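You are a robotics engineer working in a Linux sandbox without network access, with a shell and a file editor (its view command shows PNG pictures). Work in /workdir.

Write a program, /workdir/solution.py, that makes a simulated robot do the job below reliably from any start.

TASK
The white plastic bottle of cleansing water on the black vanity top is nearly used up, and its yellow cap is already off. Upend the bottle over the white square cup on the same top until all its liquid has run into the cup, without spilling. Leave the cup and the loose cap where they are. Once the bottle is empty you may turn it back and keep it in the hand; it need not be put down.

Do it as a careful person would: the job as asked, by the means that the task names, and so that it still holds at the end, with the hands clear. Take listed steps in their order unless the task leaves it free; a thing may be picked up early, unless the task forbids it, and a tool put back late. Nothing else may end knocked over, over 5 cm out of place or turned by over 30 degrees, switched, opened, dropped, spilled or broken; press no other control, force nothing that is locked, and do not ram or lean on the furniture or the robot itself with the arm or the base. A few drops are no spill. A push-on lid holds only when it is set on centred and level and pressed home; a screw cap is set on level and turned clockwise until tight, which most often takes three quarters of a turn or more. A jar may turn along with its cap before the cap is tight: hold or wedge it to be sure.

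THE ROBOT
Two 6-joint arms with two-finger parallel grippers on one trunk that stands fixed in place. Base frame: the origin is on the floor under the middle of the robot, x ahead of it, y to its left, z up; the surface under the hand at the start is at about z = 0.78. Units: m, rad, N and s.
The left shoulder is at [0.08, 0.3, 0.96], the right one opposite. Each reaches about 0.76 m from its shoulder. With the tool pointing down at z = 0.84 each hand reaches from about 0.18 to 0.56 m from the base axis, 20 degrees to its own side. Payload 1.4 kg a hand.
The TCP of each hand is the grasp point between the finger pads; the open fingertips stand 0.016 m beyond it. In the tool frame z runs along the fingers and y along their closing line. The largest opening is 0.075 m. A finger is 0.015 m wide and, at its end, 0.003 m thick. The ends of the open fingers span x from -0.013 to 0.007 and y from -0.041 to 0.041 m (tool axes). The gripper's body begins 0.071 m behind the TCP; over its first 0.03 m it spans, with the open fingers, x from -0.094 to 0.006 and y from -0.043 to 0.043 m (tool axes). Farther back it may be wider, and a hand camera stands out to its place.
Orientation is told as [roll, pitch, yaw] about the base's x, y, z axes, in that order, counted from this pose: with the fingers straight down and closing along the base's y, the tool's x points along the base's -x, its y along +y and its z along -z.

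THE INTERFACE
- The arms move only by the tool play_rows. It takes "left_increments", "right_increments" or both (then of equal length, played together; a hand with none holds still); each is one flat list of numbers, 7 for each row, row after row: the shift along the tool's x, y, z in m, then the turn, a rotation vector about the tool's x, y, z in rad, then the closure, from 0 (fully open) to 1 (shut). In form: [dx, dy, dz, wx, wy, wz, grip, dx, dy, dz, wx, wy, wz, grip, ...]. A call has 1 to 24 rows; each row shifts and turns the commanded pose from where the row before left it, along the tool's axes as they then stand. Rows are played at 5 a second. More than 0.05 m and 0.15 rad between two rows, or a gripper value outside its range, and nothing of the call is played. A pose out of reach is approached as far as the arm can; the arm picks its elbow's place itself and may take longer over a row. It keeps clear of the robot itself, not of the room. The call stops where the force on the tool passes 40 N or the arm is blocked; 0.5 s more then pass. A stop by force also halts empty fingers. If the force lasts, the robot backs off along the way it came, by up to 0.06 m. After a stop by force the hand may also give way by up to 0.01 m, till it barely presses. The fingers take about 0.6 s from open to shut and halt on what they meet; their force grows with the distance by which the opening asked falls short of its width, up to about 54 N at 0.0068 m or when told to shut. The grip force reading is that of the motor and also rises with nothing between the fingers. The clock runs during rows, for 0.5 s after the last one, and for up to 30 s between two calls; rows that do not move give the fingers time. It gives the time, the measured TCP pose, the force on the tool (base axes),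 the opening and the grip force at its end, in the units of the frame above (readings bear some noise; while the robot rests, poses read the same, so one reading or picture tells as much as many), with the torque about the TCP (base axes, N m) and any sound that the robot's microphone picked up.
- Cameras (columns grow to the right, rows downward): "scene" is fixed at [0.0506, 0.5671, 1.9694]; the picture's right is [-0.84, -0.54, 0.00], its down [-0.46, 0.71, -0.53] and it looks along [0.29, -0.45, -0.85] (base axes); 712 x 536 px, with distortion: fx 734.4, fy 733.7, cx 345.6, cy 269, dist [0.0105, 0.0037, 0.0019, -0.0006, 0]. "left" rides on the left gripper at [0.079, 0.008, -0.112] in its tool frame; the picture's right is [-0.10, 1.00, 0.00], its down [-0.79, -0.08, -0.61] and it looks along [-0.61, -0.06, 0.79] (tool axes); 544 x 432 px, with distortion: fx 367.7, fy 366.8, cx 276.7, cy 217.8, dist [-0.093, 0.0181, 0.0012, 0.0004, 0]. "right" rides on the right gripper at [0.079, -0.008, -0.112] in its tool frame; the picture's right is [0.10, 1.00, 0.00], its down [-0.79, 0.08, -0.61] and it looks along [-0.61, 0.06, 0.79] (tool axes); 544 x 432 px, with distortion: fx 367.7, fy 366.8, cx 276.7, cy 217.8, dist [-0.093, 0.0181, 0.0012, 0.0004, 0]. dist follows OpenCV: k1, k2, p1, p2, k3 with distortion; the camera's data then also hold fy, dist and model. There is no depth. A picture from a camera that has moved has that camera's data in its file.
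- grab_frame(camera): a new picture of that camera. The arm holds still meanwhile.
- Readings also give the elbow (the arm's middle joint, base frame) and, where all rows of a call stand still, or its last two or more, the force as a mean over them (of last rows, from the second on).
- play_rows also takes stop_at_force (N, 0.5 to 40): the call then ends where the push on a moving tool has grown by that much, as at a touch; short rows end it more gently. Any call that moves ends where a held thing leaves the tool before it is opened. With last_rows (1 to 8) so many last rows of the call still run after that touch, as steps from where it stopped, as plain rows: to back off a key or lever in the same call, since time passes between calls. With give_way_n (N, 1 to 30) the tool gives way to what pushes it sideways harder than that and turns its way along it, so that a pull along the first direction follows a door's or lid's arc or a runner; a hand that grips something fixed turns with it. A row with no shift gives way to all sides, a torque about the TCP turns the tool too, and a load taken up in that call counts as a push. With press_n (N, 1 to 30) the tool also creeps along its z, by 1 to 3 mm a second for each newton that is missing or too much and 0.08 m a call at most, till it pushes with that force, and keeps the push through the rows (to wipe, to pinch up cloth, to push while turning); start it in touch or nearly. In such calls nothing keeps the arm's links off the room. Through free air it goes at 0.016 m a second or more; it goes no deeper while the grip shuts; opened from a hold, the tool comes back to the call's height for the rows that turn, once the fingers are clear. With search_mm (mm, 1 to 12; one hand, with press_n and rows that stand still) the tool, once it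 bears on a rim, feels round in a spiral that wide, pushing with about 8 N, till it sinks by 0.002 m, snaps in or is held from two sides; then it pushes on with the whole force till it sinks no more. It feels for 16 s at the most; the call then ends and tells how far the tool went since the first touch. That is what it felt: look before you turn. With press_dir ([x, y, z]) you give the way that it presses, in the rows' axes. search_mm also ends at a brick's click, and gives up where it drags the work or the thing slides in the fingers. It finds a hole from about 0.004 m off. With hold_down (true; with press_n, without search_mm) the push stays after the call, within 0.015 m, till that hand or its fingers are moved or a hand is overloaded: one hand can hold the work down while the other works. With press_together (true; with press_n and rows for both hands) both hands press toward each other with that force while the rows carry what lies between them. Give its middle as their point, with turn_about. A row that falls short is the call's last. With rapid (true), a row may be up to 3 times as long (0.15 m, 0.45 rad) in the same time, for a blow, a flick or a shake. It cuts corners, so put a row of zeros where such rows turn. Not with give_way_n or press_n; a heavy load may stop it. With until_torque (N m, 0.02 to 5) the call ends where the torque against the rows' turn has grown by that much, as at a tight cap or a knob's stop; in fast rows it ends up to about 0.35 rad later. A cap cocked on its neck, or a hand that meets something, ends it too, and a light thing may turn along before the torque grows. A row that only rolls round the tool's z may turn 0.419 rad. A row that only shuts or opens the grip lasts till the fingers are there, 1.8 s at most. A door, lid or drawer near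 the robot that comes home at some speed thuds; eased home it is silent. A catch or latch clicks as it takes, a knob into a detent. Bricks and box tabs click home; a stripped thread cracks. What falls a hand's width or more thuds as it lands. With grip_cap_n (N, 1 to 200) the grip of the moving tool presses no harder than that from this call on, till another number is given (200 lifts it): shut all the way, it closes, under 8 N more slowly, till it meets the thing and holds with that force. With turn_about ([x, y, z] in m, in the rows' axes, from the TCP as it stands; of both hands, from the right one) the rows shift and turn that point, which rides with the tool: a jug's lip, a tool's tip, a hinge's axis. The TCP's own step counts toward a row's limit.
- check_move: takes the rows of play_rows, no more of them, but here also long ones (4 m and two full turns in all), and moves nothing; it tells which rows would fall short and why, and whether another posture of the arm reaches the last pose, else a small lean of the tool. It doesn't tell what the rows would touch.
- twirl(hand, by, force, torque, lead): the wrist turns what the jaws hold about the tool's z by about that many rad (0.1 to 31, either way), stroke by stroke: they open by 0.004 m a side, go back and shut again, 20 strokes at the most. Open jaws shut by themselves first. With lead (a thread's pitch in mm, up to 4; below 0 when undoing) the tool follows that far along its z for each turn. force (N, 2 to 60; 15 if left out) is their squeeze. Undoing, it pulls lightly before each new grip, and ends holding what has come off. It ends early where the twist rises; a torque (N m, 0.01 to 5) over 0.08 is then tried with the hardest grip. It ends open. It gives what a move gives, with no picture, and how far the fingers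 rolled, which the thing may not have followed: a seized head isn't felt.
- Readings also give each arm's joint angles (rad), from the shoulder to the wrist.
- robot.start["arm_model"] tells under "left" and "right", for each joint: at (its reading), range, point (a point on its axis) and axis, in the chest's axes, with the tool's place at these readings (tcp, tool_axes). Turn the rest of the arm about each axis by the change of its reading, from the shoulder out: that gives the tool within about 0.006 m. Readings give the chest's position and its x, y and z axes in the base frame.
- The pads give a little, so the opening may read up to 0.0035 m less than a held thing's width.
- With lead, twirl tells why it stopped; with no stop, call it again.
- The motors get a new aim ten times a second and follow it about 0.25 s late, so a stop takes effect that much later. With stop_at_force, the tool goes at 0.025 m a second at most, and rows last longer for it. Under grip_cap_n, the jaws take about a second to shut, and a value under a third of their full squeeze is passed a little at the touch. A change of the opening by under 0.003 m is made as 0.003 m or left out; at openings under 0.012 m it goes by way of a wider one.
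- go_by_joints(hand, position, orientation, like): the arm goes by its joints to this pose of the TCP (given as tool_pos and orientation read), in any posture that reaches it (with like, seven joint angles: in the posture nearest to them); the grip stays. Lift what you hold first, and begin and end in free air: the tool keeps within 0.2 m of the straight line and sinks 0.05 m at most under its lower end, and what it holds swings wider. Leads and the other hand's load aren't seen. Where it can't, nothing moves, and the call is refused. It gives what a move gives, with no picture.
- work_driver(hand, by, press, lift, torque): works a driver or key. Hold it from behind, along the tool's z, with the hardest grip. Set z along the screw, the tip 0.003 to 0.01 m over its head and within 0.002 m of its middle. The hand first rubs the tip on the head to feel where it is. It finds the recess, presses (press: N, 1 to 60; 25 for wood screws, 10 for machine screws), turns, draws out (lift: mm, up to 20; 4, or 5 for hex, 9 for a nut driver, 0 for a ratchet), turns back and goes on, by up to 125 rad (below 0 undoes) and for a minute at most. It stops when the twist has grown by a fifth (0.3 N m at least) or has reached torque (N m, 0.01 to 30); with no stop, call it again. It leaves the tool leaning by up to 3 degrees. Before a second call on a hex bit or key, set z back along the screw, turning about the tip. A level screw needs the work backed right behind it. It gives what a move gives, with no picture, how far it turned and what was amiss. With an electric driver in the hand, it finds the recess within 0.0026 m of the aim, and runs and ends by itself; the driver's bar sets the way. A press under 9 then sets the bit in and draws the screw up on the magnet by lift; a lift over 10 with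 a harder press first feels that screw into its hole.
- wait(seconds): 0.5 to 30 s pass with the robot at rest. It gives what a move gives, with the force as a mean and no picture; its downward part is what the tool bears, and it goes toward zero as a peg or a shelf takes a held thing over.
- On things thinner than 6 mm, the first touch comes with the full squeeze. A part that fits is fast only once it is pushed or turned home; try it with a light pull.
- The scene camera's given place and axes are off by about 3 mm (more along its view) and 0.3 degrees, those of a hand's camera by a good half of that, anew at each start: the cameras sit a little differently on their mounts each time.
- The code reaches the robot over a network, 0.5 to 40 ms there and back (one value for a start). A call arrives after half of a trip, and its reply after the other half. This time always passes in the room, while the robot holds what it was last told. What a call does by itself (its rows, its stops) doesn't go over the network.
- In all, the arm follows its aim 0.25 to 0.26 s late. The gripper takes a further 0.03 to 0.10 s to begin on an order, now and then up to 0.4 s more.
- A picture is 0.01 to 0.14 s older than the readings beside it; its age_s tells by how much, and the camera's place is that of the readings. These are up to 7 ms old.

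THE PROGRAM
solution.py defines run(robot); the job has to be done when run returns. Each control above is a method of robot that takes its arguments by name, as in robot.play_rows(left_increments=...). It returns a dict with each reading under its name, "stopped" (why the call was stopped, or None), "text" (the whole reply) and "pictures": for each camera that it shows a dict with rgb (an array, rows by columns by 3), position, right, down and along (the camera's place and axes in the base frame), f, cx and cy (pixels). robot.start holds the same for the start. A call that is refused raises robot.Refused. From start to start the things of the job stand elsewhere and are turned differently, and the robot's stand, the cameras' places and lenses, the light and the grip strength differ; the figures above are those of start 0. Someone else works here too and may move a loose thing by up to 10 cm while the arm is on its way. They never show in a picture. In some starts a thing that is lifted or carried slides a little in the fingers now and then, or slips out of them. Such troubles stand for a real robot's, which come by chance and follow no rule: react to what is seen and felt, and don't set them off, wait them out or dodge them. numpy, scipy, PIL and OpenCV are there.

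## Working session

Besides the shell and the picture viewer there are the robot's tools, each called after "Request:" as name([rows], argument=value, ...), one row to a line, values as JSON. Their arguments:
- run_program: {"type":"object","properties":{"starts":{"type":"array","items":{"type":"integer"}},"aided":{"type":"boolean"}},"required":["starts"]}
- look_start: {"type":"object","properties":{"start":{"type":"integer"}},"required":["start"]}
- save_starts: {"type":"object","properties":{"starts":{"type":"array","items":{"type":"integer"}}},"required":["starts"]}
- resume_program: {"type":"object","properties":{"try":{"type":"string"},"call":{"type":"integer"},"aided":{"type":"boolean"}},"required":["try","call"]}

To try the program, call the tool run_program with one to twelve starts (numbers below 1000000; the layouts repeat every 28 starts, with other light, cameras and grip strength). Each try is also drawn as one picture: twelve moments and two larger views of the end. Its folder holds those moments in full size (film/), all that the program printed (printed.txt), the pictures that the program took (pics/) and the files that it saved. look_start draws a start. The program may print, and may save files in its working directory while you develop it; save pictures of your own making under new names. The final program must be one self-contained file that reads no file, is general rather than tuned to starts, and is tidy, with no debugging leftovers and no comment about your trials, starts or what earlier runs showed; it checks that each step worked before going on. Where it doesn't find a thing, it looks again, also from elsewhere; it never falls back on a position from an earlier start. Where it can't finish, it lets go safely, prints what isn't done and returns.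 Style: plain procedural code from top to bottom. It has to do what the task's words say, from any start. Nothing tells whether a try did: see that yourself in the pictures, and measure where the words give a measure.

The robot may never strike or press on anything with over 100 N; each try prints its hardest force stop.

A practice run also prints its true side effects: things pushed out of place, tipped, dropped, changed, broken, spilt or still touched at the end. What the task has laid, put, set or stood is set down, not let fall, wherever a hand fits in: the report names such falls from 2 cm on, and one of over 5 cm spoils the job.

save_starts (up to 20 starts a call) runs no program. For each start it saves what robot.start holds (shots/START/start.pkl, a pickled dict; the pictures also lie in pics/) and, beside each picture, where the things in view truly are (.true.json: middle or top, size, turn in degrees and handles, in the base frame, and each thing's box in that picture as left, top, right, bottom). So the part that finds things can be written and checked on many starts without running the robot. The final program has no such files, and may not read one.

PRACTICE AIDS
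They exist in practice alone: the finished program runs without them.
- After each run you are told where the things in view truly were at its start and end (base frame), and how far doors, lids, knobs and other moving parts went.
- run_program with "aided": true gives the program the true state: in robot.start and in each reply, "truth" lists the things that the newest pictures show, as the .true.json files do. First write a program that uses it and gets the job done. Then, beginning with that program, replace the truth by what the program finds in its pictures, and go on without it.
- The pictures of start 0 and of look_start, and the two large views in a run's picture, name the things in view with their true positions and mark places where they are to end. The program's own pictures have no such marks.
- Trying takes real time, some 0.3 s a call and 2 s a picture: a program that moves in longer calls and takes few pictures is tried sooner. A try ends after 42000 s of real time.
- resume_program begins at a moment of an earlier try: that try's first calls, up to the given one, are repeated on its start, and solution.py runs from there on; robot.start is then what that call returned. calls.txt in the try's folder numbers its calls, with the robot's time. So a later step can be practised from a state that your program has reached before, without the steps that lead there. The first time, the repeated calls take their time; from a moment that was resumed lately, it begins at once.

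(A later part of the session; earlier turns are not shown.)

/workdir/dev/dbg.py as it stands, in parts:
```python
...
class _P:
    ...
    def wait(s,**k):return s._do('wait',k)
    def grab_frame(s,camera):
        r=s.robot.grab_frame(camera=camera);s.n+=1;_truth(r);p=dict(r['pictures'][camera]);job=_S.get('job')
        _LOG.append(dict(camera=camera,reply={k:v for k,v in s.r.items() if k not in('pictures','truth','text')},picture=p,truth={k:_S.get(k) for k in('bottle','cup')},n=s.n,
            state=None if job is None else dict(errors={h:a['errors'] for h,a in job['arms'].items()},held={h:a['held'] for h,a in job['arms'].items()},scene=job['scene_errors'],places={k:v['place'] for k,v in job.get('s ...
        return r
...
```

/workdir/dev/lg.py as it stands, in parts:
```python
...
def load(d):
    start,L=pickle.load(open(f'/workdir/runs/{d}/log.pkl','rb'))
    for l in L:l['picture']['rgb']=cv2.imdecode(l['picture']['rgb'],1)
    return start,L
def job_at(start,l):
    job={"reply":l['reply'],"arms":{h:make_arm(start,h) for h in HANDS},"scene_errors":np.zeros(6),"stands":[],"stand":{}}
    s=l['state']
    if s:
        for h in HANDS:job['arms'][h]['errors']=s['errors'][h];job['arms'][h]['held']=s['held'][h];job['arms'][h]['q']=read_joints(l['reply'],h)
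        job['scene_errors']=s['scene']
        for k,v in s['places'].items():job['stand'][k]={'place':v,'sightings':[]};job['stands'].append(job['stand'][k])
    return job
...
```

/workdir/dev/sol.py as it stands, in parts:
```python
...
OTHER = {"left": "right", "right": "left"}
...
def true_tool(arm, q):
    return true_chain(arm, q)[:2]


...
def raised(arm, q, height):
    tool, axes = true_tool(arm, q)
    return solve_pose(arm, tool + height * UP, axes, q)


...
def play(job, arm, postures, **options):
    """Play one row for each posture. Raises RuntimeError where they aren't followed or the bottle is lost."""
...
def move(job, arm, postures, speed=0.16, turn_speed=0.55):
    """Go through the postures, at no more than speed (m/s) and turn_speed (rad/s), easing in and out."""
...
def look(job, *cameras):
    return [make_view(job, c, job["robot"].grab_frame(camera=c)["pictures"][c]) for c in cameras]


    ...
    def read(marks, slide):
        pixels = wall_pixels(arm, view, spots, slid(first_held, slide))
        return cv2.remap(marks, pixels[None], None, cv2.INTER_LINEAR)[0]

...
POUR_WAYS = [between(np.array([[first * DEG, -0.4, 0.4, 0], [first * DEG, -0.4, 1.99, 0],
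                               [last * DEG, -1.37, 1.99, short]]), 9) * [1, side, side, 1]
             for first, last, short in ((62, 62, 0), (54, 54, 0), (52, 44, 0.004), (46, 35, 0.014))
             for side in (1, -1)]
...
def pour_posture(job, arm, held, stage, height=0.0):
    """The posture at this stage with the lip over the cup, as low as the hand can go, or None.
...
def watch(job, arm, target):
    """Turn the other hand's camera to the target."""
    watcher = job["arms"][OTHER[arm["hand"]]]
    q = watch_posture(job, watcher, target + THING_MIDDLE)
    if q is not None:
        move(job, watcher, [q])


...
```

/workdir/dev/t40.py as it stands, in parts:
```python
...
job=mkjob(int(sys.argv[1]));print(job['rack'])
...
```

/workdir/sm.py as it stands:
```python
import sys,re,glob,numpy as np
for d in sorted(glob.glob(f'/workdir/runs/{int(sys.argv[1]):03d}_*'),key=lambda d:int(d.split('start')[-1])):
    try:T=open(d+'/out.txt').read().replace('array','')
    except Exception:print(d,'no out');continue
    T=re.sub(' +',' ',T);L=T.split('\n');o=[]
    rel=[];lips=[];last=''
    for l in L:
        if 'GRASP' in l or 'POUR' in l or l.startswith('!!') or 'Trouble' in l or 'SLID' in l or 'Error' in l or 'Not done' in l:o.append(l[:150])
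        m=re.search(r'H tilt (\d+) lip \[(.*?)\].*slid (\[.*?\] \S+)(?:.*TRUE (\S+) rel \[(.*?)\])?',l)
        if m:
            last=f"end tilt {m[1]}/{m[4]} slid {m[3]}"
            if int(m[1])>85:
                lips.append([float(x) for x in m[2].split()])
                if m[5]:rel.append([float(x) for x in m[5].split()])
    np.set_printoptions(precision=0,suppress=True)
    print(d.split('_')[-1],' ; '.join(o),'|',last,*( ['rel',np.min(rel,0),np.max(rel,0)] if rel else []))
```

Request:
run_program(starts=[35,37], aided=true)

```text
start 35: the program ran to its end; ended at 128 s after 89 calls; force stops 0; side effects: none; picture: runs/022_start35/film.png
truly, at the start (base frame, m): micellar water bottle middle [0.505, -0.025, 0.846], turned 9.0 degrees; square cup middle [0.654, 0.077, 0.826], turned 132.0 degrees; wide vanity drawer middle [0.522, -0.307, 0.682], slid to 0.024 (shut 0.0, open 0.281); blush palette lid middle [0.454, -0.225, 0.662], turned to -0.0 degrees (shut 0.0, open 130.0); contour palette lid middle [0.463, -0.375, 0.662], turned to -0.0 degrees (shut 0.0, open 130.0); glass plate middle [0.607, -0.459, 0.782], turned -88.0 degrees; top vanity drawer middle [0.542, 0.032, 0.653], slid to 0.0 (shut 0.0, open 0.281); lid middle [0.69, -0.04, 0.789], turned -90.0 degrees; end vanity drawer middle [0.548, -0.674, 0.682], slid to 0.0 (shut 0.0, open 0.281)
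truly, at the end (base frame, m): micellar water bottle middle [0.506, -0.025, 0.971], turned 9.0 degrees; square cup middle [0.654, 0.077, 0.826], turned 132.0 degrees; lid middle [0.69, -0.04, 0.789], turned -90.0 degrees; serum cap middle [0.79, -0.089, 0.906], turned -90.0 degrees; night cream cap middle [0.794, -0.039, 0.891], turned -90.0 degrees; blush stick cap middle [0.796, 0.027, 0.897], turned -90.0 degrees; night cream jar middle [0.794, -0.039, 0.852], turned -90.0 degrees; serum bottle middle [0.79, -0.089, 0.857], turned -90.0 degrees; brow pencil cap middle [0.816, -0.025, 1.063], turned -90.0 degrees; trinket box middle [0.825, -0.067, 0.996], turned -90.0 degrees; blush stick middle [0.796, 0.027, 0.856], turned -90.0 degrees; pencil tub middle [0.825, 0.029, 1.007], turned -90.0 degrees; concealer tube cap middle [0.796, 0.106, 0.913], turned -90.0 degrees; trinket box lid middle [0.825, -0.067, 1.029], turned to -0.0 degrees (shut 0.0, open 95.0); cosmetics rack middle [0.827, 0.042, 1.025], turned -90.0 degrees; concealer tube middle [0.796, 0.076, 0.866], turned -90.0 degrees
truly, parts that move: wide vanity drawer slides from 0 (shut) to 281 (open) mm: 24 at the start, 24 to 24 on the way, 24 at the end; blush palette lid turns from 0 (shut) to 130 (open) degrees: -0 at the start, -0 to -0 on the way, -0 at the end; contour palette lid turns from 0 (shut) to 130 (open) degrees: -0 at the start, -0 to -0 on the way, -0 at the end; top vanity drawer slides from 0 (shut) to 281 (open) mm: 0 at the start, 0 to 0 on the way, 0 at the end; end vanity drawer slides from 0 (shut) to 281 (open) mm: 0 at the start, 0 to 0 on the way, 0 at the end; mirror colour key slides from 0 (shut) to 2 (open) mm: -0 at the start, -0 to -0 on the way, -0 at the end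; mirror power key slides from 0 (shut) to 2 (open) mm: -0 at the start, -0 to -0 on the way, -0 at the end; trinket box lid turns from 0 (shut) to 95 (open) degrees: -0 at the start, -0 to -0 on the way, -0 at the end
Done: the bottle was upended over the cup and has drained.

start 37: the program ran to its end; ended at 130 s after 88 calls; force stops 0; side effects: none; picture: runs/022_start37/film.png
truly, at the start (base frame, m): micellar water bottle middle [0.546, -0.082, 0.846], turned 179.0 degrees; square cup middle [0.628, 0.134, 0.826], turned -156.0 degrees; blush palette lid middle [0.504, -0.225, 0.662], turned to -0.0 degrees (shut 0.0, open 130.0); contour palette lid middle [0.513, -0.375, 0.662], turned to -0.0 degrees (shut 0.0, open 130.0); wide vanity drawer middle [0.572, -0.307, 0.682], slid to 0.024 (shut 0.0, open 0.281); glass plate middle [0.657, -0.459, 0.782], turned -88.0 degrees; top vanity drawer middle [0.592, 0.032, 0.653], slid to 0.0 (shut 0.0, open 0.281); lid middle [0.74, -0.04, 0.789], turned -90.0 degrees
truly, at the end (base frame, m): micellar water bottle middle [0.551, -0.08, 0.967], turned -172.0 degrees; square cup middle [0.628, 0.134, 0.826], turned -156.0 degrees; lid middle [0.74, -0.04, 0.789], turned -90.0 degrees; serum cap middle [0.84, -0.089, 0.906], turned -90.0 degrees; night cream cap middle [0.844, -0.039, 0.891], turned -90.0 degrees; serum bottle middle [0.84, -0.089, 0.857], turned -90.0 degrees; blush stick cap middle [0.846, 0.027, 0.897], turned -90.0 degrees; night cream jar middle [0.844, -0.039, 0.852], turned -90.0 degrees; trinket box middle [0.875, -0.067, 0.996], turned -90.0 degrees; eye pencil middle [0.848, 0.056, 1.026], turned -90.0 degrees; trinket box lid middle [0.875, -0.067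, 1.029], turned to -0.0 degrees (shut 0.0, open 95.0); brow pencil middle [0.866, 0.005, 1.021], turned -90.0 degrees; brow pencil cap middle [0.866, -0.025, 1.063], turned -90.0 degrees; blush stick middle [0.846, 0.027, 0.856], turned -90.0 degrees; pencil tub middle [0.875, 0.029, 1.007], turned -90.0 degrees; top vanity drawer middle [0.592, 0.032, 0.653], slid to 0.0 (shut 0.0, open 0.281)
truly, parts that move: blush palette lid turns from 0 (shut) to 130 (open) degrees: -0 at the start, -0 to -0 on the way, -0 at the end; contour palette lid turns from 0 (shut) to 130 (open) degrees: -0 at the start, -0 to -0 on the way, -0 at the end; wide vanity drawer slides from 0 (shut) to 281 (open) mm: 24 at the start, 24 to 24 on the way, 24 at the end; top vanity drawer slides from 0 (shut) to 281 (open) mm: 0 at the start, 0 to 0 on the way, 0 at the end; lash case lid turns from 0 (shut) to 100 (open) degrees: -0 at the start, -0 to -0 on the way, -0 at the end; trinket box lid turns from 0 (shut) to 95 (open) degrees: -0 at the start, -0 to -0 on the way, -0 at the end; palette lid turns from 0 (shut) to 130 (open) degrees: -0 at the start, -0 to -0 on the way, -0 at the end
Done: the bottle was upended over the cup and has drained.
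```

View /workdir/pics/v.png

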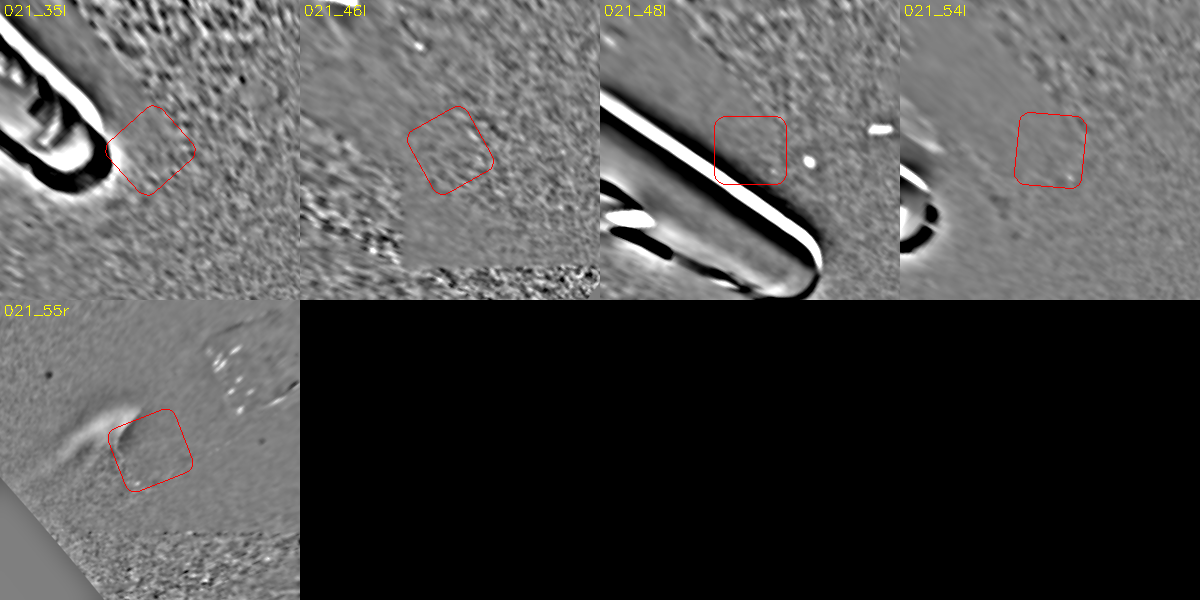

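```bash
cd /workdir/dev; python - <<'E'
from lg import *
np.set_printoptions(precision=3,suppress=True,linewidth=200)
for s,n in ((35,42),(37,40)):
    start,L=load(f'021_start{s}');P=pickle.load(open(f'../runs/021_start{s}/plays.pkl','rb'))
    l=[l for l in L if l['n']<n][-1];job=job_at(start,l);arm=job['arms']['left']
    for p in P:
        if n-2<=p['n']<=n+2:print(s,p['n'],true_tool(arm,p['reached'])[0]-[0,0,.78],p['w'])
    print([ (l['n'],l['truth']['bottle']['centre'],l['truth']['bottle'].get('tilt')) for l in L if n-2<l['n']<n+12][:4])
E
cd ..; python sm.py 22 | cut -c1-300; python - <<'E'
import cv2,numpy as np,glob
a=cv2.imread('/workdir/runs/021_start37/film/03_60s.png');print(a.shape)
print(sorted(glob.glob('/workdir/runs/021_start35/film/*')))
b=cv2.imread(sorted(glob.glob('/workdir/runs/021_start35/film/*'))[3])
cv2.imwrite('/workdir/pics/v.png',np.hstack([cv2.resize(i[170:440,250:520],(540,540),interpolation=cv2.INTER_CUBIC) for i in (a,b)]))
E
```

```text
35 40 [ 0.505 -0.025  0.078] 0.045
35 42 [ 0.505 -0.025  0.134] 0.0216
35 43 [ 0.505 -0.025  0.133] 0.0746
35 44 [ 0.506 -0.024  0.207] 0.0746
[(41, [0.505, -0.025, 0.847], 0), (47, [0.502, -0.023, 0.846], 0), (49, [0.502, -0.023, 0.846], 0), (51, [0.502, -0.023, 0.846], 0)]
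37 38 [ 0.544 -0.08   0.077] 0.0483
37 40 [ 0.546 -0.081  0.161] 0.0281
37 41 [ 0.546 -0.081  0.16 ] 0.0749
37 42 [ 0.545 -0.08   0.206] 0.0749
[(39, [0.546, -0.081, 0.846], 0), (45, [0.493, -0.136, 0.804], 89), (47, [0.493, -0.136, 0.804], 89), (49, [0.493, -0.136, 0.804], 89)]
start35 [21 t26] GRASP left 0 20 8.6 ; [51 t70] POUR [ 46. -22.9 53.3 0. ] [ 35. -78.5 114. 0.8] 16 | end tilt 139/138 slid [-0.1 -0.1] -0.3 rel [-1.  1.  0.] [-0.  2.  2.]
start37 [21 t26] GRASP left 0 20 8.0 ; [50 t71] POUR [ 54. 22.9 -43.2 0. ] [ 54. 78.5 -114. 0. ] 17 | end tilt 148/148 slid [-2.2 -1.2] -0.2 rel [-6. -2.  1.] [-4. -1.  3.]
(400, 640, 3)
['/workdir/runs/021_start35/film/00_0s.png', '/workdir/runs/021_start35/film/01_18s.png', '/workdir/runs/021_start35/film/02_40s.png', '/workdir/runs/021_start35/film/03_48s.png', '/workdir/runs/021_start35/film/04_61s.png', '/workdir/runs/021_start35/film/05_83s.png', '/workdir/runs/021_start35/film/06_106s.png', '/workdir/runs/021_start35/film/07_120s.png', '/workdir/runs/021_start35/film/08_136s.png', '/workdir/runs/021_start35/film/09_147s.png', '/workdir/runs/021_start35/film/10_180s.png', '/workdir/runs/021_start35/film/11_194s.png']
```

View /workdir/pics/v.png

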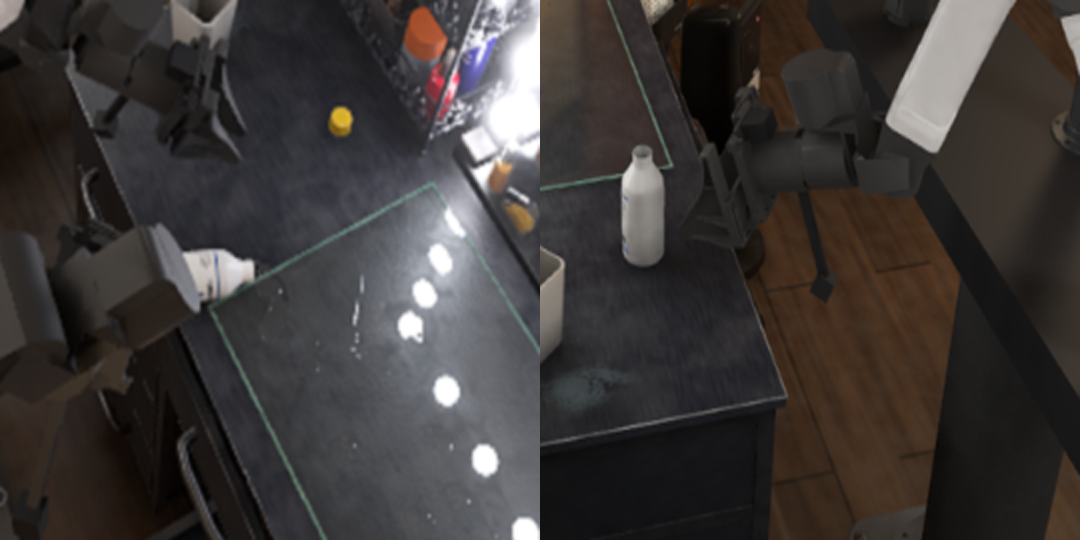

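```bash
cd /workdir; cat > dev/x5.py <<'E'

def extra(job):
    arm=next(a for a in job['arms'].values() if a['held'])
    move(job,arm,[arm['lifted']],.1)
    job['stand']['cup']['place']=np.r_[.50,-.02,.78,0]
    watch(job,arm,job['stand']['cup']['place'][:3])
    look(job,OTHER[arm['hand']],'scene')
    Q=[pour_posture(job,arm,arm['held'],s) for s in POUR_WAYS[0][2:]]
    move(job,arm,[raised(arm,Q[0],.04)]+Q,.1,.4)
    look(job,OTHER[arm['hand']])
    job['robot'].wait(seconds=5)
    up=raised(arm,Q[-1],.04)
    play(job,arm,[up,Q[-1]]*6+[Q[-1]]*4)
    job['robot'].wait(seconds=3)
    look(job,OTHER[arm['hand']],arm['hand'])
    move(job,arm,Q[::-1]+[raised(arm,Q[0],.04),arm['lifted']],.1,.4)
    look(job,'scene',OTHER[arm['hand']])
E
cat dev/sol.py dev/dbg.py dev/x5.py > solution.py
```

```text
(no output)
```

Request:
run_program(starts=[63], aided=true)

```text
start 63: the program ran to its end; ended at 248 s after 170 calls; force stops 0; side effects: polish remover tipped; picture: runs/023_start63/film.png
truly, at the start (base frame, m): micellar water bottle middle [0.505, -0.025, 0.846], turned 9.0 degrees; square cup middle [0.654, 0.077, 0.826], turned 132.0 degrees; wide vanity drawer middle [0.522, -0.307, 0.682], slid to 0.024 (shut 0.0, open 0.281); blush palette lid middle [0.454, -0.225, 0.662], turned to -0.0 degrees (shut 0.0, open 130.0); contour palette lid middle [0.463, -0.375, 0.662], turned to -0.0 degrees (shut 0.0, open 130.0); glass plate middle [0.607, -0.459, 0.782], turned -88.0 degrees; top vanity drawer middle [0.542, 0.032, 0.653], slid to 0.0 (shut 0.0, open 0.281); lid middle [0.69, -0.04, 0.789], turned -90.0 degrees; foundation bottle middle [0.792, 0.158, 0.862], turned -90.0 degrees; end vanity drawer middle [0.548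, -0.674, 0.682], slid to 0.0 (shut 0.0, open 0.281)
truly, at the end (base frame, m): micellar water bottle middle [0.576, -0.059, 0.804], turned 65.0 degrees; square cup middle [0.654, 0.077, 0.826], turned 132.0 degrees
truly, parts that move: wide vanity drawer slides from 0 (shut) to 281 (open) mm: 24 at the start, 24 to 24 on the way, 24 at the end; blush palette lid turns from 0 (shut) to 130 (open) degrees: -0 at the start, -0 to -0 on the way, -0 at the end; contour palette lid turns from 0 (shut) to 130 (open) degrees: -0 at the start, -0 to -0 on the way, -0 at the end; top vanity drawer slides from 0 (shut) to 281 (open) mm: 0 at the start, 0 to 0 on the way, 0 at the end; end vanity drawer slides from 0 (shut) to 281 (open) mm: 0 at the start, 0 to 0 on the way, 0 at the end; mirror colour key slides from 0 (shut) to 2 (open) mm: -0 at the start, -0 to -0 on the way, -0 at the end; mirror power key slides from 0 (shut) to 2 (open) mm: -0 at the start, -0 to -0 on the way, -0 at the end; trinket box lid turns from 0 (shut) to 95 (open) degrees: -0 at the start, -0 to -0 on the way, -0 at the end
Trouble: the bottle slipped out of the fingers|Trouble: no upright bottle is in sight|Trouble: no upright bottle is in sight|Trouble: no upright bottle is in sight|Not done: the bottle has not been emptied into the cup.|CRASH f 'extra' in globals():extra(_S['job'])
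                            ~~~~~^^^^^^^^^^^
  File "solution.py", line 1237, in extra
    arm=next(a for a in job['arms'].values() if
```

```bash
cd /workdir/dev; grep -E "STOP|SOUND" ../runs/023_start63/out.txt | cut -c1-200; python - <<'E'
from lg import *
import re
np.set_printoptions(precision=3,suppress=True,linewidth=200)
d='023_start63';n=int(re.search(r'STOP (\d+)',open(f'../runs/{d}/out.txt').read())[1])
start,L=load(d);P=pickle.load(open(f'../runs/{d}/plays.pkl','rb'))
l=[l for l in L if l['n']<n][-1];job=job_at(start,l);arm=job['arms']['left'];print(l['reply']['left_gripper_force'],l['reply']['left_gripper_width'])
for p in P:
    if n-3<=p['n']<=n+2:print(p['n'],p['t'],true_tool(arm,p['reached'])[0]-[0,0,.78],p['w'],p['force'])
print([ (l['n'],l['truth']['bottle']['centre'],l['truth']['bottle'].get('tilt')) for l in L if n-2<l['n']<n+12][:3])
print(L[-1]['truth']['bottle'])
E
```

```text
!!STOP 41 stopped in row 6 (left hand): the held thing left the tool; the commanded pose is now the measured one []
18.4 0.0451
38 55.8 [ 0.506 -0.025  0.076] 0.0454 [0.9, -0.5, 1.0]
39 57.7 [ 0.506 -0.026  0.076] 0.0451 [-1.0, 1.4, -0.2]
41 59.8 [ 0.508 -0.025  0.148] 0.0213 [-3.3, 2.9, -0.3]
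42 62.1 [ 0.509 -0.024  0.148] 0.0745 [-1.0, 0.1, -0.7]
43 64.1 [ 0.508 -0.024  0.21 ] 0.0745 [1.5, 0.2, -1.6]
[(40, [0.504, -0.026, 0.847], 0), (46, [0.576, -0.059, 0.804], 90), (48, [0.576, -0.059, 0.804], 90)]
{'name': 'micellar water bottle', 'centre': [0.576, -0.059, 0.804], 'size': [0.048, 0.048, 0.133], 'yaw': 65.0, 'tilt': 90, 'foot_top_z': [0.771, 0.837]}
```

View /workdir/runs/023_start63/film.png

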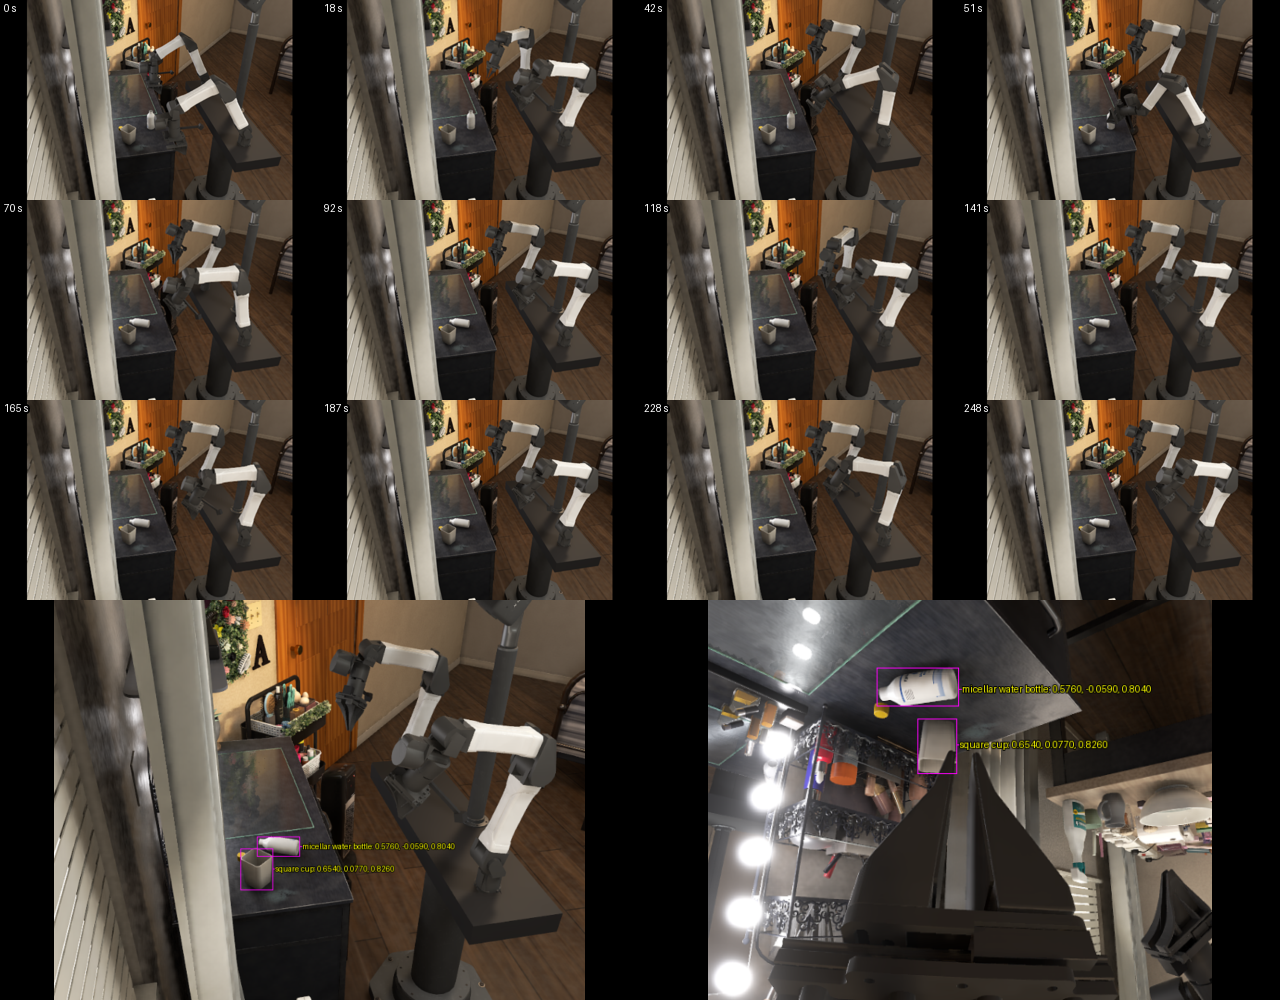

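```bash
cd /workdir; cat > solution.py <<'E'
def run(robot):
    s=robot.start
    print({k:s[k] for k in('time','stopped','left_gripper_width','left_gripper_force','left_tool_pos')})
    for c in('left','right','scene'):
        r=robot.grab_frame(camera=c)
        print([(t['centre'],t.get('tilt')) for t in (r['truth'].get('things',r['truth']) if isinstance(r['truth'],dict) else r['truth']) if 'micellar' in t['name']])
    s=robot.wait(seconds=1)
    print({k:s[k] for k in('time','left_gripper_width','left_gripper_force')})
E
```

```text
(no output)
```

Request:
resume_program(try="runs/023_start63", call=41, aided=true)

```text
start 63: the program ran to its end; ended at 61 s after 4 calls; force stops 0; side effects: polish remover tipped; picture: runs/024_start63/film.png
truly, at the start (base frame, m): micellar water bottle middle [0.505, -0.025, 0.846], turned 9.0 degrees; square cup middle [0.654, 0.077, 0.826], turned 132.0 degrees; wide vanity drawer middle [0.522, -0.307, 0.682], slid to 0.024 (shut 0.0, open 0.281); blush palette lid middle [0.454, -0.225, 0.662], turned to -0.0 degrees (shut 0.0, open 130.0); contour palette lid middle [0.463, -0.375, 0.662], turned to -0.0 degrees (shut 0.0, open 130.0); glass plate middle [0.607, -0.459, 0.782], turned -88.0 degrees; top vanity drawer middle [0.542, 0.032, 0.653], slid to 0.0 (shut 0.0, open 0.281); lid middle [0.69, -0.04, 0.789], turned -90.0 degrees; foundation bottle middle [0.792, 0.158, 0.862], turned -90.0 degrees; end vanity drawer middle [0.548, -0.674, 0.682], slid to 0.0 (shut 0.0, open 0.281)
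truly, at the end (base frame, m): micellar water bottle middle [0.576, -0.059, 0.804], turned 65.0 degrees; square cup middle [0.654, 0.077, 0.826], turned 132.0 degrees; lid middle [0.69, -0.04, 0.789], turned -90.0 degrees; top vanity drawer middle [0.542, 0.032, 0.653], slid to 0.0 (shut 0.0, open 0.281); night cream cap middle [0.794, -0.039, 0.891], turned -90.0 degrees; serum cap middle [0.79, -0.089, 0.906], turned -90.0 degrees; blush stick cap middle [0.796, 0.027, 0.897], turned -90.0 degrees; night cream jar middle [0.794, -0.039, 0.852], turned -90.0 degrees; serum bottle middle [0.79, -0.089, 0.857], turned -90.0 degrees; blush stick middle [0.796, 0.027, 0.856], turned -90.0 degrees; concealer tube middle [0.796, 0.076, 0.866], turned -90.0 degrees; eye pencil middle [0.798, 0.056, 1.026], turned -90.0 degrees; concealer tube cap middle [0.796, 0.106, 0.913], turned -90.0 degrees; trinket box middle [0.825, -0.067, 0.996], turned -90.0 degrees; stick tub middle [0.817, 0.043, 0.844], turned -90.0 degrees; pencil tub middle [0.825, 0.029, 1.007], turned -90.0 degrees
truly, parts that move: wide vanity drawer slides from 0 (shut) to 281 (open) mm: 24 at the start, 24 to 24 on the way, 24 at the end; blush palette lid turns from 0 (shut) to 130 (open) degrees: -0 at the start, -0 to -0 on the way, -0 at the end; contour palette lid turns from 0 (shut) to 130 (open) degrees: -0 at the start, -0 to -0 on the way, -0 at the end; top vanity drawer slides from 0 (shut) to 281 (open) mm: 0 at the start, 0 to 0 on the way, 0 at the end; end vanity drawer slides from 0 (shut) to 281 (open) mm: 0 at the start, 0 to 0 on the way, 0 at the end; palette lid turns from 0 (shut) to 130 (open) degrees: -0 at the start, -0 to -0 on the way, -0 at the end; second vanity drawer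 slides from 0 (shut) to 281 (open) mm: 0 at the start, 0 to 0 on the way, 0 at the end
{'time': 59.8, 'stopped': 'stopped in row 6 (left hand): the held thing left the tool; the commanded pose is now the measured one', 'left_gripper_width': 0.0213, 'left_gripper_force': 0.0, 'left_tool_pos': [0.4945, -0.0292, 0.9438]}
[([0.576, -0.059, 0.805], 89)]
[([0.576, -0.059, 0.804], 90)]
[([0.576, -0.059, 0.804], 90)]
{'time': 61.4, 'left_gripper_width': 0.0, 'left_gripper_force': 23.0}
```

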